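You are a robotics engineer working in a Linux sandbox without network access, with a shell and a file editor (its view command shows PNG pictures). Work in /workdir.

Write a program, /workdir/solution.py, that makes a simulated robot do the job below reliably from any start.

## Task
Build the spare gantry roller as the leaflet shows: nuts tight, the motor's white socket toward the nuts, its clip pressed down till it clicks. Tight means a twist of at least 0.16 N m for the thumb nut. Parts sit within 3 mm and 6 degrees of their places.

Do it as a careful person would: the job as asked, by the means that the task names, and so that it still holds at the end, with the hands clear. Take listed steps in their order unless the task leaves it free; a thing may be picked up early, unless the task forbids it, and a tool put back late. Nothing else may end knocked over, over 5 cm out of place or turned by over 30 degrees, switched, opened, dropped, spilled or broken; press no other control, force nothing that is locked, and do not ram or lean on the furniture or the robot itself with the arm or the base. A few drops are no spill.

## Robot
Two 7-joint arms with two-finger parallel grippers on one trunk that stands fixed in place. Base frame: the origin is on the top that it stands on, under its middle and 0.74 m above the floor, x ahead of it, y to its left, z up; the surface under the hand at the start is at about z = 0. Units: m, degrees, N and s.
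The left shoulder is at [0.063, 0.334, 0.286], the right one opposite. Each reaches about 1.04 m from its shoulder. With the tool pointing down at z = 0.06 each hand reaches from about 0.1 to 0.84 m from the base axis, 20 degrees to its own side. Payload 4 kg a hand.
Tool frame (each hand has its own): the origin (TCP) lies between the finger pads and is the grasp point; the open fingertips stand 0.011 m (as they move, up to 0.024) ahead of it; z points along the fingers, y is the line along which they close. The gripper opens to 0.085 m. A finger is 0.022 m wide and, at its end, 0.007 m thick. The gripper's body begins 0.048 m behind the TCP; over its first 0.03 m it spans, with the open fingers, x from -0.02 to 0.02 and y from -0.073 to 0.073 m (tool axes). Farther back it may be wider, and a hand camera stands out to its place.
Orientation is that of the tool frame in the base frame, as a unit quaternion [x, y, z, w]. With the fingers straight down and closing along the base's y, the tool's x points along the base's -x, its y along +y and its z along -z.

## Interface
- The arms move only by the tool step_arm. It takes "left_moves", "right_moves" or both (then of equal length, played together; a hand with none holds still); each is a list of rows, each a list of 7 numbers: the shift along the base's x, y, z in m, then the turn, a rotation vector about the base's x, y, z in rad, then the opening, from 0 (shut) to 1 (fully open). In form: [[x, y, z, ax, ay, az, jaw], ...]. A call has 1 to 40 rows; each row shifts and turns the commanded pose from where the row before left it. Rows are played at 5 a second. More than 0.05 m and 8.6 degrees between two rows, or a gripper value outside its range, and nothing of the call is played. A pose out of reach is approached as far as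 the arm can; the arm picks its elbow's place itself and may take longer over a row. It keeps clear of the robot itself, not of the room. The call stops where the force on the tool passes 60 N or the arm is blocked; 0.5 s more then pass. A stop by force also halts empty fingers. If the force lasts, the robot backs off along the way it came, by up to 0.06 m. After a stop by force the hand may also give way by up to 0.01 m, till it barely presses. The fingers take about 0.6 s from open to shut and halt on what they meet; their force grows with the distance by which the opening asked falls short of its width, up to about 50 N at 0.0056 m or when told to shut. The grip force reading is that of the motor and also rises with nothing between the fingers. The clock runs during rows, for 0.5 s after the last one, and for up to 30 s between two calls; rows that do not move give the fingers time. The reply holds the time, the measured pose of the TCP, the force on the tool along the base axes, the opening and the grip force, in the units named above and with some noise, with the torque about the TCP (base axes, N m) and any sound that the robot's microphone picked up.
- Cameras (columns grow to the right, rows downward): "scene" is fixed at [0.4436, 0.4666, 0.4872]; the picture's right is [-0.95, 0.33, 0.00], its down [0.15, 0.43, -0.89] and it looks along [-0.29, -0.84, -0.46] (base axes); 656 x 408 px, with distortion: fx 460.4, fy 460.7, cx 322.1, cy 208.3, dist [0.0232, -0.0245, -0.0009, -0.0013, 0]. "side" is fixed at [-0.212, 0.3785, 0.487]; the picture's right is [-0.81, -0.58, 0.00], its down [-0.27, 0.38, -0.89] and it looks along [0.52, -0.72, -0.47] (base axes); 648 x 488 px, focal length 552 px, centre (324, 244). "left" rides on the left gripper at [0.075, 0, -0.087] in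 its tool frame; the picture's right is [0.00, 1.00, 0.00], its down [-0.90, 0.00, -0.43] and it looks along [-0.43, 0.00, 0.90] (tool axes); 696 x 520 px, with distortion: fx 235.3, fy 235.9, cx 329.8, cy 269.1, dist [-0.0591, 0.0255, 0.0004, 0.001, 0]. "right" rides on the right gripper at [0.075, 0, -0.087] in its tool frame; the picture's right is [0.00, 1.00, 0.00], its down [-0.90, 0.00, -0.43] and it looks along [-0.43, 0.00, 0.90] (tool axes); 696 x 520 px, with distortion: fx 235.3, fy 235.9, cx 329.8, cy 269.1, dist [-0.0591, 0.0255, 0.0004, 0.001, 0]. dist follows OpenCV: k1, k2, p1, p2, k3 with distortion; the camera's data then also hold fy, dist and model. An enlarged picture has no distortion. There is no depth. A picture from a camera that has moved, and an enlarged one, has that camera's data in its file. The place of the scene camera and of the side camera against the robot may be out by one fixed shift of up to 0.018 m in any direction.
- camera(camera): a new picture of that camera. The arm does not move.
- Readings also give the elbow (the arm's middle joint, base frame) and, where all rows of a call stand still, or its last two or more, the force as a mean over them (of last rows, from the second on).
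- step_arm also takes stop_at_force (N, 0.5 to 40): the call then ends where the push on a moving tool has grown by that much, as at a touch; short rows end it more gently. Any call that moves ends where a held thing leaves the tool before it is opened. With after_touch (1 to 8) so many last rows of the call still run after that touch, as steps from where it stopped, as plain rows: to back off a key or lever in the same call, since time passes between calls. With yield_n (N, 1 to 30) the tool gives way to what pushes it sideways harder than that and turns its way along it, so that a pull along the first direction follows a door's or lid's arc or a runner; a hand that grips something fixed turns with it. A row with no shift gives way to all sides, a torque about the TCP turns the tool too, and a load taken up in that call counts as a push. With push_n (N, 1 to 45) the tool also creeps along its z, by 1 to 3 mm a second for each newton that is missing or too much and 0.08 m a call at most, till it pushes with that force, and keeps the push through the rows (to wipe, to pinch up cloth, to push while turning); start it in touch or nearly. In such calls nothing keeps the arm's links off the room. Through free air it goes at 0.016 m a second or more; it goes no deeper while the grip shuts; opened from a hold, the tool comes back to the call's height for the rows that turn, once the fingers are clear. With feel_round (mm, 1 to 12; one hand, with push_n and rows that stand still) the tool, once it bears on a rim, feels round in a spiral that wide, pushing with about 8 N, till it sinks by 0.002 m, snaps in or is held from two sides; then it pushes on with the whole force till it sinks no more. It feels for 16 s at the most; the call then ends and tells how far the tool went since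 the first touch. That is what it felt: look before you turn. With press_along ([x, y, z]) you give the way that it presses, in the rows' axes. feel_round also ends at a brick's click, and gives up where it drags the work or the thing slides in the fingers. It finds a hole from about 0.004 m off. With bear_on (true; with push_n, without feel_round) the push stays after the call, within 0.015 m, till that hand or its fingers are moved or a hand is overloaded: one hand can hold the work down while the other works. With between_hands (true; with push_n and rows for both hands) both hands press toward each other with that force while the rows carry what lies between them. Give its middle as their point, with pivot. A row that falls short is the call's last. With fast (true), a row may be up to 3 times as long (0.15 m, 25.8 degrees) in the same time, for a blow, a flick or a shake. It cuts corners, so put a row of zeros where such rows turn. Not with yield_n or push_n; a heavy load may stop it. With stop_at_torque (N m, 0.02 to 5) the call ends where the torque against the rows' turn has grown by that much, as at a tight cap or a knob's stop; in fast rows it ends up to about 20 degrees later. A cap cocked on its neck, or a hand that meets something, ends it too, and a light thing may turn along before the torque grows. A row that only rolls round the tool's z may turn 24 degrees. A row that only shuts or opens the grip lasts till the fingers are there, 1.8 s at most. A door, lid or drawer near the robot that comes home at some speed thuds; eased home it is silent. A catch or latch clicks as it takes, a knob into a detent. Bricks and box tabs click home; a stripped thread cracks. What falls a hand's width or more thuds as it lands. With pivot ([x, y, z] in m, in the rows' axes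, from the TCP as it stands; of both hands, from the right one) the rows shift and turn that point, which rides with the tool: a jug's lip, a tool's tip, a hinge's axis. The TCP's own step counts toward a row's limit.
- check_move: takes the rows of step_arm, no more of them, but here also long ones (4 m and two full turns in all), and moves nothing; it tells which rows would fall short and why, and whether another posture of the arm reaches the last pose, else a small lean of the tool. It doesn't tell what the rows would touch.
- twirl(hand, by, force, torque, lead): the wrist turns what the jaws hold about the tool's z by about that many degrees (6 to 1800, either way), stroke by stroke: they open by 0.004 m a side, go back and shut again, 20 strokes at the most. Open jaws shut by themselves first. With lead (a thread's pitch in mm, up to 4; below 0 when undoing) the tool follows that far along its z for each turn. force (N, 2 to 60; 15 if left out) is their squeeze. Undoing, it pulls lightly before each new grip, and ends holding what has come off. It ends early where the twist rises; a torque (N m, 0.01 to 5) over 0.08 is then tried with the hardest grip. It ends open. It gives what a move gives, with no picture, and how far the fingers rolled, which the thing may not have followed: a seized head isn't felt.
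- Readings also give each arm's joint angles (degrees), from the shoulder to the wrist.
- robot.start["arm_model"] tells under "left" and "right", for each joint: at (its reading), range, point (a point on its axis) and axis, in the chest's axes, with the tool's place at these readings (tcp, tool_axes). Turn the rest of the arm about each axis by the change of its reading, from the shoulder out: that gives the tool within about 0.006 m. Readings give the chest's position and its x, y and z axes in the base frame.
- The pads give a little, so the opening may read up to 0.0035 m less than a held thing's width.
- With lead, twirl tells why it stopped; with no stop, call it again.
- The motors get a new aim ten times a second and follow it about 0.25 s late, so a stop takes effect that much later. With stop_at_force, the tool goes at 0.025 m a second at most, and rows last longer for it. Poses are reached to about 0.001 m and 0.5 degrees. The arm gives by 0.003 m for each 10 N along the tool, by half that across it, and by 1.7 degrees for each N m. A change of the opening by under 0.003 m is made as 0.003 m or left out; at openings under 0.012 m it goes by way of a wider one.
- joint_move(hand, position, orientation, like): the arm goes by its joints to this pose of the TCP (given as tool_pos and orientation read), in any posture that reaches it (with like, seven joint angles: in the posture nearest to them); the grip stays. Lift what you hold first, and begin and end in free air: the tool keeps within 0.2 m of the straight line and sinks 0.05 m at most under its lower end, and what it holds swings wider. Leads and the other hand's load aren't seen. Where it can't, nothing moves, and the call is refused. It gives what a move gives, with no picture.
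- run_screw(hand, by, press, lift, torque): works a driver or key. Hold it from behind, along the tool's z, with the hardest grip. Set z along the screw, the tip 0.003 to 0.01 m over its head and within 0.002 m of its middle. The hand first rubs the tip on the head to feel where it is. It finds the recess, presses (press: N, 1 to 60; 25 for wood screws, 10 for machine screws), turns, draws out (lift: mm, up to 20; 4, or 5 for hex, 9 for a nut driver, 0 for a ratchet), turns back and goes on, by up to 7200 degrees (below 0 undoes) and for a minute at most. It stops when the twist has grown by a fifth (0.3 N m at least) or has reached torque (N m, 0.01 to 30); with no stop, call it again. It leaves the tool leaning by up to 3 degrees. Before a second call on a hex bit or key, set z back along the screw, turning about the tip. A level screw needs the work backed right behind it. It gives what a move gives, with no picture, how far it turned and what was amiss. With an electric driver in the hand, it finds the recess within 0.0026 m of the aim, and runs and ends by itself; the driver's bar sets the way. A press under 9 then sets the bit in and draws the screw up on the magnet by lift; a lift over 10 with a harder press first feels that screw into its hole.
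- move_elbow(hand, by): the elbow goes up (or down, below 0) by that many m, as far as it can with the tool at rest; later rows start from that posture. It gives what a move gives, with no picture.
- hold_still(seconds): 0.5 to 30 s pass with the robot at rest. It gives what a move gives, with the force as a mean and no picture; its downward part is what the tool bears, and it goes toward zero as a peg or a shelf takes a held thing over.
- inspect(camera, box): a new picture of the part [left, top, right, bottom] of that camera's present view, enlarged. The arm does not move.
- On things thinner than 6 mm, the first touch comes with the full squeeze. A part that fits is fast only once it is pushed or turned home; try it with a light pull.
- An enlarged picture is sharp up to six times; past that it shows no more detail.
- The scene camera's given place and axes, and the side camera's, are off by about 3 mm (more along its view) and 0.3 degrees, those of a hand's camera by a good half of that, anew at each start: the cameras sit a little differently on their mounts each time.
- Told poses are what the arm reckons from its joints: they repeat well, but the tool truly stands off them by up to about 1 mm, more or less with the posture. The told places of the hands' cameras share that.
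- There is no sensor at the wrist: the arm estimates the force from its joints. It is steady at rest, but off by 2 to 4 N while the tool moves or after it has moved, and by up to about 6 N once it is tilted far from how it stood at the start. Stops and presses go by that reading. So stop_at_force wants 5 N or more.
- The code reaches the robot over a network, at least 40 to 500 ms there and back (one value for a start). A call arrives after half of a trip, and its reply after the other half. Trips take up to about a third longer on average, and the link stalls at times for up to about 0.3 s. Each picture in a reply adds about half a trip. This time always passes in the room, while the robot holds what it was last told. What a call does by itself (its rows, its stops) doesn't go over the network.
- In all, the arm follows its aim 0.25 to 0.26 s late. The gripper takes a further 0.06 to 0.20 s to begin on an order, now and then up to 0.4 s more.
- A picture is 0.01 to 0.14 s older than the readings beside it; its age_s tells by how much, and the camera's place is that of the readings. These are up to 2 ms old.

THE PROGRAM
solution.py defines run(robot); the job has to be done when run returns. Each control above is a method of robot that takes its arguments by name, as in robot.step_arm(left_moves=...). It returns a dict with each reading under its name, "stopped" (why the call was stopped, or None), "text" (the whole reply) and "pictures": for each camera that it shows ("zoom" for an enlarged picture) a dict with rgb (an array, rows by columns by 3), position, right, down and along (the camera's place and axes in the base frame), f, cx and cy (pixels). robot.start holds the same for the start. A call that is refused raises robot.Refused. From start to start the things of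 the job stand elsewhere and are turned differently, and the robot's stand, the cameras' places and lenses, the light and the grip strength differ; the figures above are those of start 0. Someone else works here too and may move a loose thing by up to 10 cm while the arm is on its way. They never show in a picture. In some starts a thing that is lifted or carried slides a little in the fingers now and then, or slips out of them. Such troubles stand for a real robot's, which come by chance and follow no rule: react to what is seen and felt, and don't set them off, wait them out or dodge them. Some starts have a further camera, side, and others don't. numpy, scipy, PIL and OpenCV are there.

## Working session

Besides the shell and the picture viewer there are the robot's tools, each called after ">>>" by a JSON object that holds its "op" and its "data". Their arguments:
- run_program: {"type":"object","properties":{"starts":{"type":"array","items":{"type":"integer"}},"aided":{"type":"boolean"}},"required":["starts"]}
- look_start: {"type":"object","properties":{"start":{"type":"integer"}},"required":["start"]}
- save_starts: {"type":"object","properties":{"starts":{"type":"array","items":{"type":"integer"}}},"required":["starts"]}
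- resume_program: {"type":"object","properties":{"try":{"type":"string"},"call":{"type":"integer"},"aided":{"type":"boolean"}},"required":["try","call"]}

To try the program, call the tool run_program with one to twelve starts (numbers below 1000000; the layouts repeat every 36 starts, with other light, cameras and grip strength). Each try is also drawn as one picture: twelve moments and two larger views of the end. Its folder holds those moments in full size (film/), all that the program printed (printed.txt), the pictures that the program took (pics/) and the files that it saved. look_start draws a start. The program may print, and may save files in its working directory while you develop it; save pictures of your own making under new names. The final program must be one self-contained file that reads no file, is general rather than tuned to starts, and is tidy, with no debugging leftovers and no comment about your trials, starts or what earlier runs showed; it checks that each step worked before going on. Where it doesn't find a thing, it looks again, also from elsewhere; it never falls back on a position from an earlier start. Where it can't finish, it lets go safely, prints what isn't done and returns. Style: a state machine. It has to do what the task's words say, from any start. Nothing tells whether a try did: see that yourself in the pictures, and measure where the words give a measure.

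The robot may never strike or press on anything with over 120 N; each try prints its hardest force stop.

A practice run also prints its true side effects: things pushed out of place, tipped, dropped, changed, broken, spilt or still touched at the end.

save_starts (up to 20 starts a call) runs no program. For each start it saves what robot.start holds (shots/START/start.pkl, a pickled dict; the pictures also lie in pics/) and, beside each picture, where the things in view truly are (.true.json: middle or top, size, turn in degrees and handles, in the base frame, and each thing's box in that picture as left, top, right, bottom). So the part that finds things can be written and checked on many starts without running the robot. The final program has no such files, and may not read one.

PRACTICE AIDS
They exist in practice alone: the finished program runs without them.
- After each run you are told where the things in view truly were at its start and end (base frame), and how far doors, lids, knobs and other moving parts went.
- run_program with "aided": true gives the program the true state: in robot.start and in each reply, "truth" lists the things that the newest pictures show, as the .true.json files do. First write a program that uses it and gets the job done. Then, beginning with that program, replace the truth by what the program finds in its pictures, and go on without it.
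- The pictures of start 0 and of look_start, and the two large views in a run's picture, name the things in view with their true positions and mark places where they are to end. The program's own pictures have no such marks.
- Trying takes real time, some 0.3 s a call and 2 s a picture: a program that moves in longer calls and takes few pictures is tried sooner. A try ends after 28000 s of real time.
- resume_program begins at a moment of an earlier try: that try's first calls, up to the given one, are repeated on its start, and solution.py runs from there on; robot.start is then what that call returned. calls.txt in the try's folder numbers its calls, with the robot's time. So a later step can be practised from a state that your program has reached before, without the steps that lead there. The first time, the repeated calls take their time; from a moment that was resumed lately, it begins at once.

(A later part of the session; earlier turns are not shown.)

```bash
cd /workdir; cat src/e_planning.py src/g_grips.py
```

```text
# ---------------------------------------------------------------- the room and the ways through it

MAST = [prism(circle(51, count=24), 0, 42), prism(circle(47, count=12), 42, 88), box(-112, 73, -28, 28, 85, 115),
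        Solid(np.vstack([raised(rectangle(-10, 28, -16, 16), 110), raised(rectangle(-230, -180, -16, 16), 900)]) * MM)]
SHOULDER = Solid(np.vstack([raised(circle(radius, count=12), z) for radius, z in ((58, 235), (64, 241), (64, 332), (58, 338))]) * MM)
ARM_BASES = [solid.moved(shift(0.06, y)) for y in (0.33, -0.33)
             for solid in (prism(circle(47, count=12), 0, 235), SHOULDER, box(-58, -30, -25, 25, 0, 100))]
NEXT_WORKPLACE = box(170, 600, 560, 1300, 0, 300)
STEEPEST = 52    # degrees that the tool may lean from upright
SWEEP = 125      # degrees that it may roll to either side while it turns a nut


@dataclass(eq=False)
class Part:
    shape: Shape
    pose: np.ndarray
    score: float = 1.0
    seated: bool = False

    def solids(self):
        return self.shape.placed(self.pose)


class Room:
    """What the arms must keep clear of."""

    def __init__(self):
        self.jig = None
        self.furniture, self.walls, self.parts = [], [], []
        self.ghosts = []    # sightings that came to nothing
        self.tried = []     # poses of the tool that have not led on with the present part
        self.clutter = None

    def tall_things(self):
        return MAST + ARM_BASES + self.furniture

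    def seated_things(self):
        return [solid for part in self.parts if part.seated for solid in part.solids()]

    def small_things(self, without=None):
        solids = [] if self.jig is None else JIG.placed(self.jig)
        return solids + [solid for part in self.parts if part is not without for solid in part.solids()]

    def on_jig(self, pose):
        return norm((pose - self.jig)[:2, 3]) < 0.09

    def trim_clutter(self, part):
        """The map errs on the safe side; where a part is seen to lie, the ground is no higher than its foot."""
        if self.clutter is not None:
            points, foot = self.clutter.data, min(solid.corners[:, 2].min() for solid in part.solids())
            points = points[(norm((points - part.pose[:3, 3])[:, :2]) > 0.035) | (points[:, 2] < foot - 0.003)]
            self.clutter = cKDTree(points) if len(points) else None

    def gauge(self, without=None, extra=(), cap=0.04):
        """A function that gives the least clearance in each row of a set of balls."""
        tall, small = self.tall_things() + self.walls + list(extra), self.small_things(without)

        def clearance(centres, radii):
            points, sizes = centres.reshape(-1, 3), np.broadcast_to(radii, centres.shape[:-1]).ravel()
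            free = distance_to(tall, points, cap + radii.max()) - sizes - np.where(sizes > 0, 0.003, 0.001)
            low = np.flatnonzero(points[:, 2] - sizes < 0.125 + cap)
            if len(low):
                reach = cap + sizes[low].max()
                near = distance_to(small, points[low], reach)
                if self.clutter is not None:
                    near = np.minimum(near, self.clutter.query(points[low], distance_upper_bound=reach)[0] - 0.002)
                free[low] = np.minimum(free[low], near - sizes[low])
            return np.minimum(free, cap).reshape(centres.shape[:-1]).min(-1)

        return clearance


@dataclass
class Reach:
    """A way to bring the tool to a pose: by the joints to the hover, then straight on."""
    tool: np.ndarray
    hover: np.ndarray
    joints: np.ndarray
    cost: float


def travel_time(start, end):
    return abs(np.asarray(end) - start).max(-1) / 20 + abs(np.asarray(end) - start).sum(-1) / 200


def outline_balls(shape, pose):
    points = np.vstack([shape.rims[::3, :3], *(solid.corners[::2] for solid in shape.solids)])
    return raised(carry(pose, points), 0)


class Planner:
    """Chooses postures and routes, and keeps the idle arm out of the way. Costs are in seconds."""

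    def __init__(self, room, hands):
        self.room, self.hands = room, hands
        self.dice = np.random.default_rng(0)
        self.working = hands[1]

    def other(self, hand):
        return next(other for other in self.hands if other is not hand)

    def change_cost(self, hand):
        return 6 * (hand is not self.working) + 10 * (not hand.calibrated)

    def hand_cost(self, clearance, tool, hover, balls):
        """The cost of the tool's straight way from the hover; infinite where it would touch."""
        way = hover[:3, 3] - tool[:3, 3]
        centres = carry(tool, balls[:, :3])
        if (centres[:, 2] - balls[:, 3] * 1.1).min() < 0.5 * MM:
            return np.inf
        free = clearance(centres + np.array([0, 0.15, 0.35, 0.65, 1])[:, None, None] * way, balls[:, 3]).min()
        return np.inf if free < 0.7 * MM else 6 * max(0.0, 1 - free / 0.012) + 25 * max(0.0, 1 - free / 0.004) ** 2

    def reach(self, hand, clearance, tool, hover, cost=0.0):
        """The arm's best posture for a straight way between hover and tool, or None."""
        arm = hand.arm
        low, swivel = arm.postures(tool)
        if not len(low):
            return None
        high, reached = arm.solve(low, hover)
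        slack = np.minimum(arm.slack(low), arm.slack(high))
        free = clearance(*arm.balls(np.vstack([low, high]), WRIST_BALLS[3:7])).reshape(2, -1).min(0)
        costs = swivel / 25 + np.maximum(0, 14 - slack) ** 2 / 12 + 12 * (1 - free / 0.04) ** 2
        costs[~reached | (slack < 1.5) | (free < 0.002)] = np.inf
        best = (costs + 0.3 * travel_time(hand.joints, high)).argmin()
        return Reach(tool, hover, high[best], cost + costs[best]) if np.isfinite(costs[best]) else None

    def quickest(self, options, rise=0.0, tries=12):
        """Of (cost, hand, tool) options, the best hand and reach; the tool comes down by rise from a free place."""
        clearance, balls, found = self.room.gauge(), gripper(85)[1], []
        for cost, hand, tool in sorted(options, key=lambda option: option[0]):
            hover = shift(z=rise) @ tool
            if clearance(carry(hover, balls[None, :, :3]), balls[:, 3])[0] > 0.02:
                reach = self.reach(hand, clearance, tool, hover, cost + self.dice.uniform(0, 1))
                if reach:
                    found.append((reach.cost + travel_time(hand.joints, reach.joints), hand, reach))
            if len(found) == tries:
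                break
        if not found:
            raise Trouble("no arm can get there")
        return min(found, key=lambda option: option[0])[1:]

    def roll_range(self, hand, nut, tool, gap):
        """How far the open hand may roll back and onward from the tool's pose, in degrees."""
        arm, idle = hand.arm, self.other(hand)
        clearance = self.room.gauge(nut, idle.arm.solids(idle.joints))
        middle = arm.rolled(hand.joints, tool, np.linspace(spin_to(tool, hand.pose), 0, 15))[-1]
        ends = []
        for rolls in (np.arange(0, -SWEEP - 1, -5), np.arange(0, SWEEP + 1, 5)):
            postures = arm.rolled(middle, tool, rolls)
            free = ((arm.slack(postures, (8, 8, 8, 0, 8, 4, 8)) > 0) & (clearance(*arm.balls(postures, WRIST_BALLS)) > 0.008)
                    & (clearance(*arm.balls(postures, gripper(round(gap / MM))[1])) > 2 * MM))
            ends.append(rolls[1:][np.logical_and.accumulate(free[1:])].tolist())
        return min(ends[0], default=0), max(ends[1], default=0)

    def passable(self, hand, clearance, balls, start, end):
        """Whether the joints' straight way is one the robot takes, and clear of everything."""
        places = hand.arm.chain(np.linspace(start, end, 12))[0][:, 7]
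        line = unit(places[-1] - places[0])
        along = np.clip((places - places[0]) @ line, 0, norm(places[-1] - places[0]))
        if norm(places - places[0] - np.outer(along, line)).max() > 0.18:
            return False
        if places[:, 2].min() < places[[0, -1], 2].min() - 0.04:
            return False
        count = int(max(norm(np.diff(places, axis=0)).sum() / 0.012, abs(end - start).max() / 6)) + 3
        centres, radii = hand.arm.balls(np.linspace(start, end, count), balls)
        free = np.minimum(clearance(centres, radii), (centres[..., 2] - radii).min(1))
        steps = np.arange(count)
        wanted = np.minimum(free[0] + 0.002 * steps, free[-1] + 0.002 * steps[::-1]) - 0.002
        return bool((free >= np.minimum(wanted, 0.012)).all())

    def route(self, hand, goal, clearance, balls, roundabout=False):
        """Postures that lead from the present one to the goal, or None."""
        arm, start = hand.arm, hand.joints

        def passable(a, b):
            return self.passable(hand, clearance, balls, a, b)

        def lifted(joints, rise):
            above, reached = arm.solve(joints[None], shift(z=rise) @ arm.tool_pose(joints))
            return [above[0]] if reached[0] and arm.slack(above[0]) > 2 else []

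        if not roundabout and passable(start, goal):
            return [goal]
        outward, inward = [[start]], [[goal]]
        for rise in (0.04, 0.1, 0.18):
            outward += [[start, via] for via in lifted(start, rise) if passable(start, via)]
            inward += [[via, goal] for via in lifted(goal, rise) if passable(via, goal)]
            for out, back in sorted(itertools.product(outward, inward), key=lambda pair: len(pair[0] + pair[1])):
                if not roundabout and len(out + back) > 2 and passable(out[-1], back[0]):
                    return out[1:] + back
        scatter = self.dice.normal(size=(800, 7)) * self.dice.uniform(5, 35, (800, 1))
        vias = start + self.dice.uniform(0.1, 0.9, (800, 1)) * (goal - start) + scatter
        vias = vias[arm.slack(vias) > 4]
        vias = vias[(arm.chain(vias)[0][:, 7, 2] > 0.15) & (clearance(*arm.balls(vias, balls[::4])) > 0.025)]
        for via in vias[np.argsort(travel_time(start, vias) + travel_time(goal, vias) + self.dice.uniform(0, 2, len(vias)))][:80]:
            outward.sort(key=lambda out: len(out) + travel_time(out[-1], via))
            inward.sort(key=lambda back: len(back) + travel_time(back[0], via))
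            out = next((out + [via] for out in outward[:4] if passable(out[-1], via)), None)
            back = next(([via] + back for back in inward[:4] if passable(via, back[0])), None)
            if out and back:
                return out[1:] + back[1:]
            outward += filter(None, [out])
            inward += filter(None, [back])
        return None

    def stride(self, hand, joints, pose=None, splits=3):
        """One move by the joints; where the robot refuses it, the same way in two halves."""
        try:
            hand.swing(hand.arm.tool_pose(joints) if pose is None else pose, joints)
        except Refusal:
            if not splits:
                raise
            self.stride(hand, (hand.joints + joints) / 2, None, splits - 1)
            self.stride(hand, joints, pose, splits - 1)

    def follow(self, hand, route, last_pose=None):
        for joints in route[:-1]:
            self.stride(hand, joints)
        self.stride(hand, route[-1], last_pose)

    def make_way(self, idle, busy, postures, margin):
        """Parks the idle arm where the busy one, in all those postures, stays a margin off."""
        centres, radii = busy.arm.balls(postures, gripper(85)[1][::12])
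        swept = cKDTree(centres.reshape(-1, 3))
        balls = gripper(85)[1]

        def room_left(joints):
            own, sizes = idle.arm.balls(joints, balls[::12])
            return (swept.query(own[:, 1:])[0] - sizes[1:]).min(1) - radii.max()

        if room_left(idle.joints)[0] > margin:
            return
        spread = self.dice.uniform(0.3, 1.3, (1500, 1)) * (45, 35, 20, 30, 15, 20, 0)
        spots = np.clip(idle.joints + self.dice.normal(size=(1500, 7)) * spread, *(idle.arm.limits + (14, -14)).T)
        places = idle.arm.chain(spots)[0]
        spots = spots[(places[:, 3:, 2].min(1) > 0.3) & (places[:, 3:, 0].min(1) > -0.1)]
        spots = spots[self.room.gauge(cap=0.06)(*idle.arm.balls(spots, balls[::12])) > 0.04]
        costs = travel_time(idle.joints, spots) - 60 * np.minimum(room_left(spots), margin + 0.12)
        clearance = self.room.gauge(extra=busy.arm.solids(busy.joints))
        for spot in spots[np.argsort(costs)][:8]:
            route = self.route(idle, spot, clearance, balls)
            if route:
                return self.follow(idle, route)
        self.back_away(idle, clearance, balls)

    def back_away(self, hand, clearance, balls):
        """A short straight move into the freest space above the hand."""
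        arm, start, ways = hand.arm, hand.joints, 0.07 * STAR[STAR[:, 2] > 0.1]
        ends = np.vstack([arm.solve(start[None], shift(*way) @ hand.order)[0] for way in ways])
        free = np.array([clearance(*arm.balls(start + share * (ends - start), balls)) for share in (0.15, 0.4, 0.7, 1)])
        merit = np.where((free.min(0) > 0) & (arm.slack(ends) > 2), free.sum(0) + 0.1 * ways[:, 2], -1)
        if merit.max() > 0:
            hand.move((shift(*ways[merit.argmax()]) @ hand.order, 0.02))

    def travel(self, hand, reach, load=None, in_hand=None, later=()):
        """Brings the hand to the reach's hover; load is the part that it holds, at in_hand."""
        balls = gripper(round(hand.gap / MM))[1]
        if load is not None:
            balls = np.vstack([balls, outline_balls(load.shape, in_hand)])
        idle = self.other(hand)
        low = hand.arm.solve(reach.joints[None], reach.tool)[0]
        stops = [hand.joints, reach.joints, low[0], *later]
        postures = np.vstack([np.linspace(a, b, 8) for a, b in zip(stops, stops[1:])])
        for attempt in range(3):
            with contextlib.suppress(Refusal):
                self.make_way(idle, hand, postures, (0.02, 0.07, 0.12)[attempt])
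            clearance = self.room.gauge(load, idle.arm.solids(idle.joints))
            route = self.route(hand, reach.joints, clearance, balls, roundabout=attempt == 2)
            with contextlib.suppress(Refusal):
                if route:
                    return self.follow(hand, route, reach.hover)
            if hand.pose[2, 3] < 0.25:
                self.back_away(hand, clearance, balls)
        raise Trouble(f"no clear route for the {hand.name} arm")


# ---------------------------------------------------------------- grips and the leaflet's steps

@dataclass(eq=False)
class Grip:
    pose: np.ndarray    # the tool in the part's frame
    width: float
    opening: float      # the gap on the way in and out
    pitch: float
    cost: float
    drop: float         # how far over its seat a ring is let go, where the fingers reach below it


def grip(width, tips, yaw=0, pitch=0, cost=0.0, spare=12, drop=0):
    """The fingertips' middle is at tips (mm); the tool leans by pitch about the closing line."""
    pose = turn("z", yaw) @ shift(*np.array(tips) * MM) @ turn("y", pitch) @ POINT_DOWN @ shift(z=-fingertip(width * MM))
    return Grip(pose, width * MM, (width + spare) * MM, pitch, cost, drop * MM)


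def leaning_grips(width, lowest, yaws=(0,), pitches=(0, 15, 30, 45), spare=12):
    """Grips that bring the fingers' lowest corner down to one height, close to the part's axis."""
    grips = []
    for yaw, pitch in itertools.product(yaws, sorted({*pitches, *(-pitch for pitch in pitches)})):
        sine, cosine = np.sin(pitch * DEG), np.cos(pitch * DEG)
        x = np.sign(pitch) * (np.interp(abs(pitch), (15, 45), (5, 1.5)) - 11 * abs(cosine))
        grips.append(grip(width, (x, 0, lowest + np.sign(cosine) * 11 * abs(sine)), yaw, pitch, spare=spare))
    return grips


def edge_grips(width, lowest, yaw=0):
    """Grips with the fingers' edges and little room to spare, for a part that lies close to something."""
    return [grip(width, (x, 0, lowest), yaw, cost=12, spare=7) for x in (7, -7)]


def wall_grips(width, radius, lowest, yaws=(0,)):
    """Grips on the near half of a ring, leaning away from something tall that it has rolled up to."""
    return [grip(width, (side * max(11 * np.cos(pitch * DEG) + 3 - radius, -3), 0, lowest + 11 * np.sin(pitch * DEG)),
                 yaw, side * pitch, 20, spare=8) for yaw in yaws for pitch in (30, 48) for side in (1, -1)]


def laid_down(grips, z=0):
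    """The grips from above for a part that lies on its side, about the point z on its axis."""
    return [replace(hold, pose=shift(z=z * MM) @ inverse(ON_SIDE) @ hold.pose, cost=hold.cost + 12) for hold in grips]


def lying_ring_grips(radius, half_height):
    """Grips at 45 degrees, to stand a ring up, and others that only get it out of a tight place."""
    x = min(radius - 9.3, 4)
    z = x - half_height + 0.5
    righting = [grip(2 * radius, (-side * x, 0, z), 0, side * 45, 10, drop=max(9.5 - half_height - z, 0)) for side in (1, -1)]
    by_rim = leaning_grips(2 * radius, -3, pitches=(0, 25)) + edge_grips(2 * radius, -3)
    by_faces = leaning_grips(2 * half_height + 2, -3, (90,), (0, 25)) + edge_grips(2 * half_height + 2, -3, 90)
    return righting + laid_down(by_rim + by_faces + wall_grips(2 * half_height + 2, radius, max(1.7 - radius, -10), (90, 75, 105)))


GRIPS = {
    SPACER: leaning_grips(16, -3.3) + edge_grips(16, -3.3) + lying_ring_grips(8, 3.5),
    IDLER: leaning_grips(18, -4.5) + edge_grips(18, -4.5) + lying_ring_grips(9, 6),
    WHEEL: leaning_grips(34, -5.5) + edge_grips(34, -3) + lying_ring_grips(17, 7),
    NUT: [grip(28, (0, 0, 3))] + leaning_grips(28, -5, pitches=(15, 30, 45)) + edge_grips(28, 0)
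    + [grip(28, (-side * 4.4, 0, 0), 0, side * pitch, 3) for side in (1, -1) for pitch in (45, 135)]
    + laid_down(leaning_grips(28, -3, pitches=(0, 25)), 3) + laid_down(wall_grips(18, 13, -10, (90,))) + [grip(17.4, (0, 0, -3), 0, 180, 12)],
    PLATE: leaning_grips(8, 2, (0, 180), spare=16),
    MOTOR: [grip(42, (0, 0, 21 if abs(pitch) < 90 else 27), yaw, pitch, spare=20)
            for yaw in (0, 180) for pitch in range(-135, 136, 15)]
    + [grip(42, (np.sign(pitch) * 10, 0, 20), yaw, pitch, 5, 24) for yaw in (90, 270) for pitch in (45, -45)],
    CLIP: [grip(49.3, (0, 0, 38), 0, 0, 8, 14)] + laid_down(leaning_grips(4, -3, (90, 270), spare=16), CLIP_TOP - 2)
    + [grip(49.3, (-side * depth, 0, z), 0, side * pitch, 8 * (side > 0), 14) for side in (1, -1)
       for pitch, depth, z in ((45, 0, 38), (65, 3, 36), (90, 6, 36), (115, 3, 40), (135, 0, 44))],
}

DRAG_STANCES = (    # costs and poses of the shut fingertips on a ring's top: flat, on a short edge or on a long one
    [(0.5 * np.hypot(x, y), shift(x * MM, y * MM)) for x in (0, 9, -9) for y in (0, 5, -5)]
    + [(0.2 * lean + 4 + abs(y) / 2, shift(x * MM, y * MM) @ turn("y", -lean) @ shift(-0.011))
       for lean, x in ((25, 4), (25, -4), (45, 0)) for y in (0, 5, -5)]
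    + [(12 + y, shift(y=side * y * MM) @ turn("x", side * 45) @ shift(y=-side * 0.007)) for side in (1, -1) for y in (0, 5)])


def seats(places, height):
    return [shift(x * MM, y * MM, height * MM) for x, y in places]


STEPS = [
    (IDLER, seats(PINS, 37)),
    (SPACER, seats(BOLTS, 21)),
    (WHEEL, seats(BOLTS, 33)),
    (SPACER, seats(BOLTS, 45)),
    (PLATE, seats([(0, 0)], PLATE_TOP)),
    (NUT, seats(BOLTS, PLATE_TOP + 9)),
    (MOTOR, seats([(SEAT_X, 0)], PLATE_TOP)),
    (CLIP, seats([(SEAT_X, 0)], PLATE_TOP)),
]


def twins(shape, pose):
    """The poses in which the part looks and works just the same."""
    if shape in ROUND and is_upright(pose):
        return [pose @ turn("z", yaw) for yaw in range(0, 360, 15)]
    turned = [pose, pose @ turn("z", 180)] if shape in (*ROUND, CLIP) else [pose]
    return turned + [twin @ ON_HEAD for twin in turned if shape in (WHEEL, IDLER, SPACER)]


def lowest_point(shape, pose):
    return min(solid.corners[:, 2].min() for solid in shape.placed(pose))


def lean_of(tool):
    return np.arccos(np.clip(-tool[2, 2], -1, 1)) / DEG


@dataclass
class Plan:
    part: Part
    hand: Hand
    grip: Grip
    pick: Reach
    place: Reach
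    cost: float
    to_seat: bool


class Tactics:
    """Works out which hand takes a part in which grip, so that it can also be set down.

    One of these serves for one decision, since it remembers what it has worked out.
    """

    def __init__(self, planner, hand_costs):
        self.room, self.planner, self.hand_costs = planner.room, planner, hand_costs
        self.known_tools, self.known_reaches = {}, {}

    def shunned(self, tool):
        return sum(15 for failed in self.room.tried if (abs(step_between(failed, tool)) < leeway(15, 15, 12, 25)).all())

    def tools(self, part, pose, hold, rise, slanting):
        """(cost, tool, hover) for each way that the fingers can get at the part in this pose."""
        clearance = self.room.gauge(part)
        balls = np.vstack([gripper(round(gap / MM))[1][::2] for gap in (hold.opening, hold.width)] + [WRIST_BALLS])
        found = []
        for tool in (twin @ hold.pose for twin in twins(part.shape, pose)):
            if lean_of(tool) < STEEPEST:
                hovers = [(0, shift(z=rise) @ tool)] + [(2, tool @ shift(z=-rise))] * bool(slanting and lean_of(tool) > 8)
                cost, hover = min(((extra + self.planner.hand_cost(clearance, tool, hover, balls), hover)
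                                   for extra, hover in hovers), key=lambda option: option[0])
                found.append((cost + self.shunned(tool), tool, hover))
        return [option for option in found if np.isfinite(option[0])]

    def reaches(self, hand, part, pose, hold, picking):
        """The ways in which a hand can take the part from a pose, or bring it there."""
        on_jig = self.room.on_jig(pose)
        key = (part, pose.tobytes(), hold, picking)
        if key not in self.known_tools:
            top = max([BOLT_TIP * MM] + [solid.corners[:, 2].max() for solid in self.room.seated_things()])
            if on_jig and not picking:
                pose = shift(z=hold.drop) @ pose
            rise = top + 0.02 - lowest_point(part.shape, pose) if on_jig else 0.075
            self.known_tools[key] = self.tools(part, pose, hold, rise, not on_jig)
        if (hand, key) not in self.known_reaches:
            found = [self.planner.reach(hand, self.room.gauge(part), tool, hover, cost) for cost, tool, hover in self.known_tools[key]]
            self.known_reaches[hand, key] = [reach for reach in found if reach]
            if part.shape is NUT and on_jig:
                for reach in self.known_reaches[hand, key]:
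                    reach.cost += max(abs(reach.joints[6]) - 50, 0) / 6
        return self.known_reaches[hand, key]

    def transfer(self, part, start, goal, grips, to_seat):
        """The cheapest plan that takes the part from start (None: it is in the hand) to goal, or None."""
        ranked = []
        for hold in grips:
            leans = [min(lean_of(twin @ hold.pose) for twin in twins(part.shape, pose)) for pose in (start, goal) if pose is not None]
            if max(leans) < STEEPEST:
                ranked += [(hold.cost + 0.15 * sum(leans) + cost, hand, hold) for hand, cost in self.hand_costs.items()]
        best, bound = None, np.inf
        for base, hand, hold in sorted(ranked, key=lambda option: option[0]):
            if base > bound:
                break
            picks = [Reach(hand.pose, hand.pose, hand.joints, 0)] if start is None else self.reaches(hand, part, start, hold, True)
            for pick, place in itertools.product(picks, self.reaches(hand, part, goal, hold, False) if picks else ()):
                moving = 0.6 * travel_time(hand.joints, pick.joints) + 0.6 * travel_time(pick.joints, place.joints)
                cost = base + pick.cost + place.cost + moving
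                if best is None or cost < best.cost:
                    best, bound = Plan(part, hand, hold, pick, place, cost, to_seat), cost - min(place.cost, 10) - 3
        return best

    def direct(self, part, start, seat):
        """A nut goes to its bolt only in the upright grip, in which it can be turned."""
        return self.transfer(part, start, seat, GRIPS[part.shape][:1 if part.shape is NUT else None], True)

    def free_spots(self, part):
        """A few bare places on the bench that both arms reach with ease, near the jig and near the part."""
        cells = carry(self.room.jig, grid((-0.12, -0.4), (0.18, 0.45), 0.02)).reshape(-1, 3)
        free = self.room.gauge(part, cap=0.1)(cells[:, None] + (0, 0, 0.008), np.zeros(1))
        costs = norm(cells - part.pose[:3, 3]) + norm(cells - self.room.jig[:3, 3]) - 12 * free
        for hand in self.planner.hands:
            costs += 6 * np.maximum(0, abs(norm((cells - hand.arm.shoulder)[:, :2]) - 0.47) - 0.19)
        costs[free < norm(part.shape.rims[:, :2]).max() + 0.01] = np.inf
        spots = []
        while len(spots) < 3 and np.isfinite(costs.min()):
            spots.append(cells[costs.argmin()])
            costs[norm(cells - spots[-1]) < 0.12] = np.inf
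        return spots

    def detour(self, part, start, seat, grips):
        """A plan that puts the part down where it is easier to take to its seat, or None."""
        shape, stations = part.shape, []
        up = part.pose[2, :3]
        rests = RESTS[shape] + [rest for rest in FALLEN[shape] if up[2] < -0.5 < rest[2, 2] or up @ rest[2, :3] > 0.9]
        for spot, rest in itertools.product(self.free_spots(part), rests):
            for yaw in headings(shape, rest, 45):
                pose = shift(*spot) @ turn("z", yaw) @ rest
                onward = self.direct(part, pose, seat)
                uncertain = (80 if rest[2, 2] > part.pose[2, 2] + 0.5 else 120) + self.planner.dice.uniform(0, 20)
                stations.append((onward.cost if onward else uncertain, pose))
        plans = []
        for cost, pose in sorted(stations, key=lambda station: station[0]):
            plan = self.transfer(part, start, pose, grips, False)
            if plan:
                plan.cost += cost + 15
                plans.append(plan)
            if len(plans) == 4:
                break
        return min(plans, key=lambda plan: plan.cost, default=None)

    def drag(self, part):
        """A plan to pull the part into the open with the shut fingertips on its top, or None."""
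        clearance, balls = self.room.gauge(part), gripper(0)[1]
        body = outline_balls(part.shape, shift(z=0.002) @ part.pose)[:, :3]
        top = max(part.solids(), key=lambda solid: solid.corners[:, 2].max().round(3))
        touch = shift(*top.middle[:2], top.corners[:, 2].max() + 0.001)
        around = raised(top.middle[:2] + circle(top.radius + 0.012, count=16), body[:, 2].min() + 0.002)
        ways = [way for way in raised(circle(0.035, count=16), 0)
                if clearance(body + np.linspace(0.15, 1, 6)[:, None, None] * way, np.zeros(1)).min() > -1.5 * MM]
        ways.sort(key=lambda way: -np.minimum(clearance((around + way)[:, None], np.zeros(1)), 0.003).sum())
        options = []
        for yaw, (cost, stance) in itertools.product(range(0, 360, 30), DRAG_STANCES):
            tool = touch @ turn("z", yaw) @ POINT_DOWN @ stance @ shift(z=-fingertip(0))
            cost += self.planner.hand_cost(clearance, tool, shift(z=0.075) @ tool, balls) + self.shunned(tool)
            options += [(cost + extra, hand, tool) for hand, extra in self.hand_costs.items() if np.isfinite(cost)]
        for cost, hand, tool in sorted(options, key=lambda option: option[0])[:60]:
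            way = next((way for way in ways if np.isfinite(self.planner.hand_cost(clearance, tool, shift(*way) @ tool, balls))), None)
            pick = None if way is None else self.planner.reach(hand, clearance, tool, shift(z=0.075) @ tool, cost)
            if pick:
                hold = Grip(inverse(part.pose) @ tool, 0, 0, 0, 0, 0)
                return Plan(part, hand, hold, pick, replace(pick, tool=shift(*way) @ tool), pick.cost + 160, False)
        return None

    def choose(self, parts, seat):
        """The plan for the first of the parts that is easy to take, else the best there is, or None."""
        plans = []
        for part in parts:
            plans += filter(None, [self.direct(part, part.pose, seat)])
            if plans and plans[-1].cost - plans[-1].place.cost < 12:
                break
        if min((plan.cost for plan in plans), default=np.inf) > 55:
            plans += filter(None, (self.detour(part, part.pose, seat, GRIPS[part.shape]) for part in parts[:3]))
        if min((plan.cost for plan in plans), default=np.inf) > 170:
            plans += filter(None, (self.drag(part) for part in parts[:3] if part.shape in ROUND))
        return min(plans, key=lambda plan: plan.cost, default=None)
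```

```bash
cd /workdir; cat src/a_geometry.py src/f_bench.py; cat build.sh; awk 'length>120{c[FILENAME]++} END{for(f in c) print f, c[f]}' src/*.py; python -m pyflakes --version; python -m pycodestyle --version; python -m black --version
```

```text
"""Builds the spare gantry roller on its jig.

The parts are found by fitting their known shapes to the hand cameras' pictures.
A small planner picks the hand, the grip and the arm's posture, and a state
machine takes every part through finding, picking, seating and checking.
Poses are 4 x 4 matrices in metres; the drawings of the parts are in millimetres.
"""
import contextlib
import copy
import functools
import itertools
import re
from dataclasses import dataclass, replace

import cv2
import numpy as np
from scipy import ndimage
from scipy.optimize import least_squares
from scipy.spatial import ConvexHull, cKDTree
from scipy.spatial.transform import Rotation

MM = 0.001
DEG = np.pi / 180
HANDS = ("left", "right")


# ---------------------------------------------------------------- geometry

def norm(vectors):
    return np.linalg.norm(vectors, axis=-1)


def unit(vectors):
    return vectors / (norm(vectors)[..., None] + 1e-12)


def frame(axes=np.eye(3), place=(0, 0, 0)):
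    pose = np.eye(4)
    pose[:3, :3], pose[:3, 3] = axes, place
    return pose


def shift(x=0.0, y=0.0, z=0.0):
    return frame(place=(x, y, z))


def turn(axis, degrees):
    return frame(Rotation.from_euler(axis, degrees, degrees=True).as_matrix())


def inverse(pose):
    return frame(pose[:3, :3].T, -pose[:3, :3].T @ pose[:3, 3])


def carry(pose, points):
    return np.asarray(points) @ pose[:3, :3].T + pose[:3, 3]


def nudged(pose, step):
    """The pose shifted by step[:3] and turned about its own origin by step[3:]."""
    return frame(Rotation.from_rotvec(step[3:]).as_matrix() @ pose[:3, :3], pose[:3, 3] + step[:3])


def step_between(start, end):
    spin = Rotation.from_matrix(end[:3, :3] @ start[:3, :3].T).as_rotvec()
    return np.r_[end[:3, 3] - start[:3, 3], spin]


def spin_to(pose, like):
    """The turn about the pose's own z, in degrees, that brings its x nearest to the other pose's."""
    return np.arctan2(like[:3, 0] @ pose[:3, 1], like[:3, 0] @ pose[:3, 0]) / DEG


def despun(pose, like):
    return pose @ turn("z", spin_to(pose, like))


def circle(radius, x=0.0, y=0.0, count=64):
    angles = np.arange(count) * 2 * np.pi / count
    return np.c_[x + radius * np.cos(angles), y + radius * np.sin(angles)]


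def rectangle(x0, x1, y0, y1):
    return np.array([(x1, y0), (x1, y1), (x0, y1), (x0, y0)], float)


def octagon(half, cut):
    far = half - cut
    return np.array([(half, -far), (half, far), (far, half), (-far, half),
                     (-half, far), (-half, -far), (-far, -half), (far, -half)])


def rounded(corners, radii, count=8):
    """A convex, anticlockwise polygon with its corners rounded off."""
    corners = np.asarray(corners, float)
    outward = unit(np.roll(corners, -1, 0) - corners)[:, ::-1] * (1, -1)
    arcs = []
    for corner, radius, before, after in zip(corners, radii, np.roll(outward, 1, 0), outward):
        middle = corner - radius * (before + after) / (1 + before @ after)
        angles = np.arctan2(before[1], before[0]) + np.linspace(0, np.arccos(before @ after), count)
        arcs.append(middle + radius * np.c_[np.cos(angles), np.sin(angles)])
    return np.vstack(arcs)


def raised(outline, z):
    return np.c_[outline, np.full(len(outline), z)]


class Solid:
    """A convex body, kept as its corners and the planes that bound it."""

    def __init__(self, corners, planes=None):
        self.corners = np.asarray(corners, float)
        if planes is None:
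            planes = np.unique(ConvexHull(self.corners).equations.round(6), axis=0)
        self.planes = planes
        self.middle = (self.corners.min(0) + self.corners.max(0)) / 2
        self.radius = norm(self.corners - self.middle).max()

    def moved(self, pose):
        return Solid(carry(pose, self.corners), self.planes @ inverse(pose))

    def distance(self, points):
        return (points @ self.planes[:, :3].T + self.planes[:, 3]).max(-1)

    def blocks(self, points, eye, inset):
        """Which of the sight lines from the eye to the points pass through the body."""
        near = points @ self.planes[:, :3].T + self.planes[:, 3] + inset
        far = self.planes[:, :3] @ eye + self.planes[:, 3] + inset
        crossing = near / np.where(near == far, 1e-12, near - far)
        enters = np.where(near > 0, np.where(far > 0, np.inf, crossing), 0).max(1)
        return enters < np.where(far > 0, crossing, 1).min(1)


def prism(outline, z0, z1):
    """The solid over a convex outline; all in millimetres."""
    return Solid(np.vstack([raised(outline, z0), raised(outline, z1)]) * MM)


def box(x0, x1, y0, y1, z0, z1):
    return prism(rectangle(x0, x1, y0, y1), z0, z1)


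def hidden(points, eye, solids, inset=-MM):
    result = np.zeros(len(points), bool)
    sights = unit(points - eye)
    for solid in solids:
        offset = solid.middle - eye
        close = offset @ offset - (sights @ offset) ** 2 < (solid.radius + abs(inset)) ** 2
        close = np.flatnonzero(close & ~result)
        if len(close):
            result[close] = solid.blocks(points[close], eye, inset)
    return result


def distance_to(solids, points, cap):
    """Distance from each point to the nearest solid, at most cap."""
    result = np.full(len(points), float(cap))
    for solid in solids:
        close = np.flatnonzero(((points - solid.middle) ** 2).sum(1) < (solid.radius + cap) ** 2)
        if len(close):
            result[close] = np.minimum(result[close], solid.distance(points[close]))
    return result


# ---------------------------------------------------------------- finding things on the bench

STOCK = {PLATE: 1, MOTOR: 1, CLIP: 1, WHEEL: 3, NUT: 3, IDLER: 2, SPACER: 6}
ROUND = (WHEEL, NUT, IDLER, SPACER)
WORK_AREA = np.array([(-0.34, -0.6), (0.38, 0.54)])     # in the jig's frame
ON_SIDE = turn("y", -90)
ON_HEAD = turn("x", 180)
RESTS = {
    PLATE: [shift(z=8.2 * MM)],
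    MOTOR: [shift(z=28 * MM), shift(z=21 * MM) @ ON_SIDE @ turn("z", 180)],
    CLIP: [shift(z=9.9 * MM) @ ON_SIDE],
    WHEEL: [shift(z=7 * MM)],
    NUT: [shift(z=9 * MM)],
    IDLER: [shift(z=6 * MM)],
    SPACER: [shift(z=5 * MM)],
}
FALLEN = {
    PLATE: [],
    MOTOR: [shift(z=21 * MM) @ ON_SIDE @ turn("z", roll) for roll in (90, -90)] + [shift(z=48 * MM) @ ON_HEAD],
    CLIP: [np.eye(4)],
    WHEEL: [shift(z=17 * MM) @ ON_SIDE],
    NUT: [shift(z=13.6 * MM) @ ON_SIDE, shift(z=12.4 * MM) @ turn("y", -57), shift(z=9 * MM) @ ON_HEAD],
    IDLER: [shift(z=8.4 * MM) @ ON_SIDE],
    SPACER: [shift(z=7.5 * MM) @ ON_SIDE],
}


def grid(low, high, spacing):
    xs, ys = (np.arange(a, b, spacing) for a, b in zip(low, high))
    return np.stack(np.broadcast_arrays(xs[:, None], ys[None, :], 0.0), -1)


def sees(view, points, blockers=()):
    result = view.inside(view.project(points)) & ((points - view.eye) @ view.pose[:3, 2] > 0)
    result[result] = ~hidden(points[result], view.eye, [*view.blockers, *blockers])
    return result


def overlooks(view, points, blockers=()):
    """Which points the view sees steeply enough for parts to be recognised there."""
    return (norm((points - view.eye)[:, :2]) < 0.8 * view.eye[2]) & sees(view, points, blockers)


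def bench_shows(view, points, blockers=()):
    """For each point: whether the view sees it, and whether bare bench shows behind it."""
    seen = sees(view, points, blockers)
    return seen, seen & (view.colours_at(view.project(points), 1)[..., TABLE] > 0.5)


def learn_bench(view, jig):
    """Takes the bench's tint from the stretch on either side of the jig."""
    cells = carry(jig, grid((-0.25, -0.5), (0.15, 0.5), 0.01)).reshape(-1, 3)
    cells = cells[sees(view, cells, JIG.placed(jig)[:1])]
    if len(cells) > 200:
        view.bench = np.median(tints(sample(view.tone(1)[0], view.project(cells)) ** 2), axis=0)


def find_jig(views):
    poses = [shift(0.35) @ turn("z", yaw) for yaw in range(-30, 31, 6)]
    fits = [fit([view], JIG, pose, leeway(10, 0.1, 0.1, 5), (8, 5, 3, 2))
            for _, pose in search(views, JIG, poses, (0.3, 0.7), 4 * MM, count=2) for view in views]
    best = max(fits, key=lambda found: found.score)
    return best.pose if best.score > 0.45 else None


def find_leaflet(views, jig):
    """The leaflet's solid; if it does not show, one that covers all the space beyond the jig."""
    poses = [jig @ shift(0.22) @ turn("z", yaw) for yaw in range(-16, 17, 2)]
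    score, pose = search(views, LEAFLET, poses, (0.12, 0.2), 4 * MM)[0]
    if score * len(views) < 0.6:
        return box(140, 460, -320, 320, 0, 290).moved(jig)
    return LEAFLET.placed(fit(views, LEAFLET, pose, leeway(4, 0.1, 0.1, 2), (6, 4, 3)).pose)[0]


def find_walls(views, jig):
    """Walls stand where the bench is seen to end, beyond the jig and to its right."""
    cells = grid((-0.3, -1.0), (0.9, 0.6), 0.006)
    bare = np.any([bench_shows(view, carry(jig, cells))[1] for view in views], axis=0)
    pieces, _ = ndimage.label(ndimage.binary_opening(bare, iterations=3))
    bench = cells[(pieces > 0) & (np.bincount(pieces.ravel())[pieces] > 250)] / MM
    far, right = bench[:, 0].max(initial=300), bench[:, 1].min(initial=-300)
    return [box(far, far + 500, -2000, 2000, 0, 2000).moved(jig), box(-1500, 1500, right - 500, right, 0, 2000).moved(jig)]


def map_clutter(views, room):
    """Points that fill whatever stands on the bench besides the known things."""
    cells = carry(room.jig, grid(*(WORK_AREA + [(0, 0), (0, 0.1)]), 0.004))
    small = room.small_things()
    known = room.tall_things() + small

    def carve(points):
        seen, bare = np.any([bench_shows(view, points, known) for view in views], axis=0)
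        return seen, ~bare

    def before_known_thing(view, points):
        behind = view.eye + (points - view.eye) * view.eye[2] / (view.eye[2] - points[:, 2:])
        return sees(view, points, known) & hidden(behind, view.eye, small, 2 * MM)

    seen, covered = carve(cells + (0, 0, 0.002))
    loose = distance_to(known + room.walls, cells.reshape(-1, 3) + (0, 0, 0.002), 0.01).reshape(seen.shape) > 0.003
    loose &= cells[..., 0] > -0.03
    footprint = ndimage.binary_opening(seen & covered & loose, np.ones((2, 2)))
    footprint = ndimage.binary_dilation(footprint, iterations=4, mask=covered & loose)
    column, points = cells[footprint], []
    for height in np.arange(0.002, 0.06, 0.005):
        column = column[carve(column + (0, 0, height))[1]]
        if height > 0.015:
            column = column[~np.any([before_known_thing(view, column + (0, 0, height)) for view in views], axis=0)]
        if not len(column):
            break
        points.append(column + (0, 0, height))
    return cKDTree(np.vstack(points)) if points else None


def thinned(clutter, view):
    """The clutter without the points through which the view shows bare bench."""
    points = [] if clutter is None else clutter.data[~bench_shows(view, clutter.data)[1]]
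    return cKDTree(points) if len(points) else None


def is_upright(pose):
    return abs(pose[2, 2]) > 0.8


def has_tipped(shape, pose):
    return shape in ROUND and not is_upright(pose)


def headings(shape, pose, step):
    """The turns about the vertical, so many degrees apart, that make a part look different."""
    if shape in ROUND and is_upright(pose):
        return np.arange(0, 36 if shape is NUT else 1, step)
    return np.arange(0, 360 if shape in (PLATE, MOTOR, CLIP, NUT) else 180, step)


def best_of(fits):
    return max(fits, key=lambda found: found.score)


def stands_out(view, shape, pose):
    """The share of the ground round a ring that differs from it in colour."""
    spots = carry(pose, np.vstack([shape.colours(pose, view.eye)[0], (0, 0, 0)]))
    around = pose[:3, 3] + raised(circle(shape.solids[0].radius + 0.006, count=24), 0)
    own, ground = (tints(sample(view.tone(1)[0], view.project(points)) ** 2) for points in (spots, around))
    return np.clip(norm((ground - np.median(own, axis=0)) * (1, 1, 0.4)) / 0.12, 0, 1).mean()


def rated(view, shape, found):
    """A ring on its side shows few edges, which any straight edge mimics; so its surroundings count too."""
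    if has_tipped(shape, found.pose):
        found.bonus = (1.2 * stands_out(view, shape, found.pose) - 1) * found.colour
    return found


def loose_fit(view, shape, pose, blockers, lifts, leans):
    """The best fit from starts at other heights along the line of sight, and at other leans."""
    sight = (pose[:3, 3] - view.eye) / (pose[2, 3] - view.eye[2])
    starts = [nudged(pose, np.r_[lift * MM * sight, lean * DEG, 0]) for lift in lifts for lean in leans]
    reaches = np.array([2, 1.3, 0.8, 0.5]) * shape.pitch
    best = best_of(fit([view], shape, start, leeway(8, 8, 8, 8), reaches, blockers) for start in starts)
    return rated(view, shape, fit([view], shape, best.pose, leeway(5, 5, 5, 5), (1.5, 1, 0.7), blockers))


def pin_down(view, shape, guess, reach, blockers=()):
    """The best fit of a part that lies within reach of the guess, about as the guess has it."""
    grain = max(shape.pitch * MM / 3, view.pixel_size(guess[:3, 3]))

    def fit_among(yaws):
        poses = [nudged(guess, np.array([0, 0, 0, 0, 0, yaw * DEG])) for yaw in yaws]
        pose = search([view], shape, poses, reach, grain, blockers)[0][1]
        if shape is PLATE:
            return loose_fit(view, shape, pose, blockers, (0, 11), np.vstack([(0, 0), circle(10, count=5)]))
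        reaches = np.array([2, 1.2, 0.7]) * grain / MM
        return rated(view, shape, fit([view], shape, pose, leeway(3, 1.5, 0.6, 6), reaches, blockers))

    if has_tipped(shape, guess):
        return best_of(fit_among(yaw + np.array([-6, 0, 6])) for yaw in headings(shape, guess, 18))
    if shape in ROUND:
        return fit_among(headings(shape, guess, 6))
    quarters = (0, 90, 180, 270) if shape is MOTOR and is_upright(guess) else (0,)
    return fit_among([quarter + yaw for quarter in quarters for yaw in (-6, -3, 0, 3, 6)])


def is_gone(view, part, room):
    """Whether the view plainly shows a loose ring's place without the ring."""
    if part.seated or part.shape not in ROUND or not overlooks(view, part.pose[None, :3, 3])[0]:
        return False
    found = pin_down(view, part.shape, part.pose, 0.004, room.small_things(part))
    return found.seen > 0.9 and found.score < 0.35


def recognise(view, shapes, room, fallen=False, level=0.0):
    """The parts of these shapes that the view shows lying loose: on the bench, or at a level on the jig."""
    cells = carry(room.jig, grid((-0.09, -0.09), (0.1, 0.1), 0.02) if level else grid(*WORK_AREA, 0.02)).reshape(-1, 3)
    cells = cells[sees(view, cells + (0, 0, level))] + (0, 0, level)
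    if not len(cells):
        return []
    middle, reach = (cells.min(0) + cells.max(0)) / 2, np.ptp(cells[:, :2], axis=0) / 2 + 0.01
    blockers = [solid for part in room.parts if part.seated or part.shape not in shapes for solid in part.solids()]
    blockers += BASE.placed(room.jig)[1:]
    barred = room.tall_things() + room.walls + JIG.placed(room.jig) + blockers
    parts = []
    for shape in shapes:
        for rest in RESTS[shape] + FALLEN[shape] * fallen:
            poses = [shift(*middle) @ turn("z", yaw) @ rest for yaw in headings(shape, rest, 12)]
            grain, tipped = (1 if shape in ROUND else 2) * MM, has_tipped(shape, rest)
            likely = [pose for score, pose in search([view], shape, poses, reach, grain, blockers, 40 if tipped else STOCK[shape] + 2)
                      if score > 0.3 and distance_to(barred, pose[None, :3, 3], 0.01)[0] > 0.004 * tipped]
            likely = [pose for pose in likely
                      if (distance_to(barred, raised(pose[None, :2, 3], abs(level - 0.003)), 0.01)[0] < 0) == (level > 0)]
            if tipped:
                likely = [pose for pose in likely if stands_out(view, shape, pose) > 0.85][:4]
            for pose in likely:
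                found = pin_down(view, shape, pose, 4 * grain, blockers)
                part = Part(shape, found.pose, found.score)
                part.score -= 0.15 * sum(ghost.shape is shape and overlap(ghost, part) for ghost in room.ghosts)
                if part.score > (0.5 if tipped or level else 0.4):
                    parts = merged(parts, part)
        if shape not in (IDLER, SPACER):
            blockers = blockers + [solid for part in parts if part.shape is shape for solid in part.solids()]
    return parts


def overlap(part, other):
    ours, theirs = (np.array([each.pose[:3, 3], np.mean([solid.middle for solid in each.solids()], axis=0)]) for each in (part, other))
    reach = max(each.shape.solids[0].radius for each in (part, other))
    return norm((ours - theirs)[:, :2]).min() < min(0.9 * reach, 0.03)


def merged(parts, new):
    """The list with the new sighting added, unless a better one stands in the same place. Things may lie on the seated plate."""
    rivals = [part for part in parts if overlap(part, new) and not (part.seated and part.shape is PLATE)]
    if any(part.seated or part.score >= new.score for part in rivals):
        return parts
    return [part for part in parts if part not in rivals] + [new]
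#!/bin/bash
cd /workdir
if [ "$1" = final ]; then cat src/[a-z]_*.py > solution.py; else cat src/[a-z]_*.py dev/hooks.py $1 > solution.py; fi
python -m py_compile solution.py && wc -l solution.py
src/g_grips.py 10
src/b_shapes.py 3
src/i_job.py 3
src/f_bench.py 5
src/e_planning.py 3
src/h_lookout.py 7
python3.13: No module named pyflakes
python3.13: No module named pycodestyle
python3.13: No module named black
```

```bash
cd /workdir; cat dev/ed.py; awk 'length>120{print FILENAME": "FNR": "$0}' src/b_shapes.py; cat dev/hooks.py | head -120
```

```text
def sub(f,a,b,n=1):
    f='/workdir/'+f; s=open(f).read(); assert s.count(a)>=1,(f,a); assert n!=1 or s.count(a)==1,(f,a,s.count(a)); open(f,'w').write(s.replace(a,b))
def between(f,a,b,new):
    f='/workdir/'+f; s=open(f).read(); assert s.count(a)==1,(f,a,s.count(a)); i=s.index(a); j=s.index(b,i+1) if b else len(s); open(f,'w').write(s[:i]+new+s[j:])
A,B,C,D,E,F,G,H,I=['src/'+n+'.py' for n in 'a_geometry b_shapes c_vision d_arms e_planning f_bench g_grips h_lookout i_job'.split()]
src/b_shapes.py: 179:     idler.solids += [prism(circle(radius, count=12), z0, z1) for radius, z0, z1 in ((9, 4, 6), (6.5, -6, 6), (9, -6, -4))]
src/b_shapes.py: 193:                               (9.25, 0.64, UP, UP, 1), (5.97, 0.47, UP, UP, 0.7)], [(ORANGE, 13), (ORANGE, 15), (DARK, 7.5)])
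src/b_shapes.py: 237:                        ((-62, 2), (-42, 14), (-25, 28), (-20, 14), (0, 16), (-10, 44), (0, 30), (13, 44), (30, 38))], (0, 0, 1))


# DEV HOOKS
import pickle as _pk, time as _tm, traceback as _tb
np.set_printoptions(precision=4, suppress=True, linewidth=200)
_LOG = []; _T0 = _tm.time()
def say(*a):
    if not _LOG: _LOG.append(open('log.txt', 'w'))
    print(*a, file=_LOG[0], flush=True)
def xyy(T): return (T[:3,3]*1000).round(1).tolist()+[round(float(np.degrees(np.arctan2(T[1,0],T[0,0]))),1),round(float(np.degrees(np.arccos(np.clip(T[2,2],-1,1)))),1)]
_N = [0, None]
_call = Link.call
def call(self, control, **k):
    cpu = _tm.process_time() - (_N[1] or _tm.process_time())
    try: r = _call(self, control, **k)
    except Trouble as e:
        say('REFUSED', e, k.get('position'), np.round(k.get('like', 0))); _N[1] = _tm.process_time(); raise
    _N[0] += 1; R = self.readings
    h = k.get('hand') or k.get('camera') or ('left' if 'left_moves' in k else 'right' if 'right_moves' in k else None)
    line = '#%d t%.1f r%.0f cpu%.1f %s %s' % (_N[0], R['time_s'], _tm.time() - _T0, cpu, control, h or '')
    if control not in ('camera', 'inspect', 'hold_still'):
        rows = k.get(h + '_moves')
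        line += ' ' + str({a: b for a, b in k.items() if a not in ('hand', 'position', 'orientation', 'like', h + '_moves')} or '')
        if rows: line += ' %drows d%s jaw%.1f' % (len(rows), (np.array(rows)[:, :3].sum(0) * 1000).round(1), rows[-1][6] * 85.3)
        line += ' -> %s F%s gap%.1f gf%.0f q%s' % ((np.array(R[h + '_tool_pos']) * 1000).round(1), R[h + '_force'], R[h + '_finger_gap'] * 1000, R[h + '_grasp_force'], np.round(R[h + '_joint angles']).astype(int))
        if 'like' in k: line += ' off%.0f' % abs(np.array(k['like']) - R[h + '_joint angles']).max()
    extra = [l for l in r['text'].split('\n') if l.strip() and not l.startswith(('time_s', 'left_', 'right_', 'chest', 'stopped')) and (control == 'twirl' or 'joints allow' not in l)]
    if control not in ('camera', 'inspect'): line += ' | ' + ' / '.join(extra) if extra else ''
    if control == 'step_arm' and (r.get('stopped') or 23 < rows[-1][6] * 85.3 < 26 or 27 < R[h + '_finger_gap'] * 1e3 < 29): line += ' T%s' % R[h + '_wrist_torque']
    if r.get('stopped'): line += ' STOP:' + (str(r['stopped'])[:19] + ' touch' if 'as much as was asked' in r['stopped'] and control == 'step_arm' else str(r['stopped']))
    say(line); _N[1] = _tm.process_time()
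    return r
Link.call = call
_V = {}
_pic = Hand.picture
def picture(self, window=None, blockers=()):
    v = _pic(self, window, blockers); v.number = _N[0]
    _V[v.number] = dict(hand=self.name, camera=self.camera, pose=v.pose, bench=v.bench, tool=self.pose, gap=self.gap, blockers=[b.corners for b in blockers],
                        joints=self.joints, zoom=window is not None, parts=[(p.shape.name, p.pose, p.seated) for p in _JOB[0].room.parts], jig=_JOB[0].room.jig)
    return v
Hand.picture = picture
_FITS = []
_fit = fit
def fit(views, shape, guess, slack, reaches, blockers=()):
    f = _fit(views, shape, guess, slack, reaches, blockers)
    _FITS.append(([getattr(v, 'number', 0) for v in views], shape.name, guess, f.pose, f.support, f.colour, f.seen))
    return f
_JOB = []
_init = Job.__init__
def init(self, robot):
    _JOB.append(self); _init(self, robot)
Job.__init__ = init
_CHECKPOINTS = ('choose', 'aim', 'tighten', 'press', 'seek', 'recover')
def _named():
    d = {('shape', x.name): x for x in (JIG, BOARD, BASE, LEAFLET, *STOCK)}
    d.update({('grip', sh.name, i): g for sh in GRIPS for i, g in enumerate(GRIPS[sh])})
    d.update({('class', k): v for k, v in globals().items() if isinstance(v, type) and v.__module__ == Job.__module__})
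    return d
def _save(job, state):
    import io, zlib
    ids = {id(v): k for k, v in _named().items()}; ids[id(job.link.robot)] = ('robot',)
    ids.update({id(h.first_view.rgb): ('none',) for h in job.hands}); ids.update({id(h.first_view.tones): ('dict',) for h in job.hands})
    if 'pictures' in job.link.readings: ids[id(job.link.readings['pictures'])] = ('dict',)
    class P(_pk.Pickler):
        def persistent_id(self, o): return ids.get(id(o))
        def reducer_override(self, o):
            if type(o).__name__ == 'method': return (str, (o.__name__,))
            return NotImplemented
    b = io.BytesIO()
    try: P(b).dump((job, state, _N[0]))
    except Exception as e: say('no checkpoint', e); return
    open('cp_%d_%s.z' % (_N[0], state), 'wb').write(zlib.compress(b.getvalue()))
def _load(blob, robot):
    import io, zlib
    named = _named()
    class U(_pk.Unpickler):
        def persistent_load(self, k): return {'robot': robot, 'none': None, 'dict': {}}[k[0]] if len(k) == 1 else named[k]
    job, state, n = U(io.BytesIO(zlib.decompress(blob))).load()
    _JOB.append(job); _N[0] = n
    job.room.__dict__.setdefault('tried', [])
    for h in job.hands: h.first_view.tones = {}
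    job.link.readings.update(robot.start)
    if isinstance(getattr(job, 'unfinished', None), str): job.unfinished = getattr(job, job.unfinished)
    return job, state
_U = [1e3, 1e3, 1e3, 57.3, 57.3, 57.3]
def _d(a, b): return (step_between(a, b) * _U).round(1)
def _f(f): return 'sup%.2f col%.2f seen%.2f' % (f.support, f.colour, f.seen)
def _wrap(cls, name):
    f = getattr(cls, name)
    def g(self, *a, **k):
        if cls is Job:
            say('==', name)
            if name in _CHECKPOINTS: _save(self, name)
        before = a[1].pose if name == 'locate' else None
        try: r = f(self, *a, **k)
        except Trouble as e:
            if cls is Job: say('TROUBLE in', name, ':', e)
            raise
        if name == 'calibrate': say('mount', _d(np.eye(4), inverse(CAMERA) @ a[0].camera), 'jig', xyy(self.room.jig))
        if name in ('choose', 'recover') and self.plan and r in (self.approach, self.bring):
            p = self.plan; say('plan', p.part.shape.name, xyy(p.part.pose), p.hand.name, 'pitch', p.grip.pitch, 'cost %.1f pick %.1f place %.1f' % (p.cost, p.pick.cost, p.place.cost), p.pick.joints.round(), p.place.joints.round(), '' if p.to_seat else 'ASIDE %s' % xyy(p.place.tool @ inverse(p.grip.pose)))
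        if name == 'locate': say('locate', a[1].shape.name, xyy(r.pose), _d(before, r.pose), _f(r))
        if name == 'in_fingers': say('held', a[1].name, _d(a[2], r.pose), _f(r))
 
        if name == 'jig_from': say('seat', _d(self.room.jig, r), 'sup%.2f seen%.2f' % (_FITS[-1][4], _FITS[-1][6]))
        if name == 'shows_seated':
            b = _FITS[-1]; say('on_seat', a[1].shape.name, r, _d(a[2], b[3]), np.round(b[4:], 2))
        if name in ('run_down', 'tighten', 'start_nut'): say('turned %.0f real %.0f' % (self.turned, _tm.time() - _T0), xyy(self.hand.order))
        if name == 'insert': say('inserted', _d(self.goal @ inverse(self.in_hand), self.hand.pose), 'entry %.1f' % (self.entry() * 1e3))
        if name in ('survey', 'seek'):
            say('parts', '; '.join('%s %d,%d,%d/%d %.2f' % (p.shape.name, *xyy(p.pose)[:3], xyy(p.pose)[4], p.score) for p in self.room.parts if not p.seated))
        return r
    g.__name__ = name
    setattr(cls, name, g)
for _n in 'orient survey seek choose approach drag pick bring aim insert start_nut run_down tighten revisit release press verify recover finish give_up'.split():
    if hasattr(Job, _n): _wrap(Job, _n)
for _n in 'calibrate locate in_fingers jig_from shows_seated'.split(): _wrap(Lookout, _n)
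_run = run
def run(robot):
    try: _run(robot)
```

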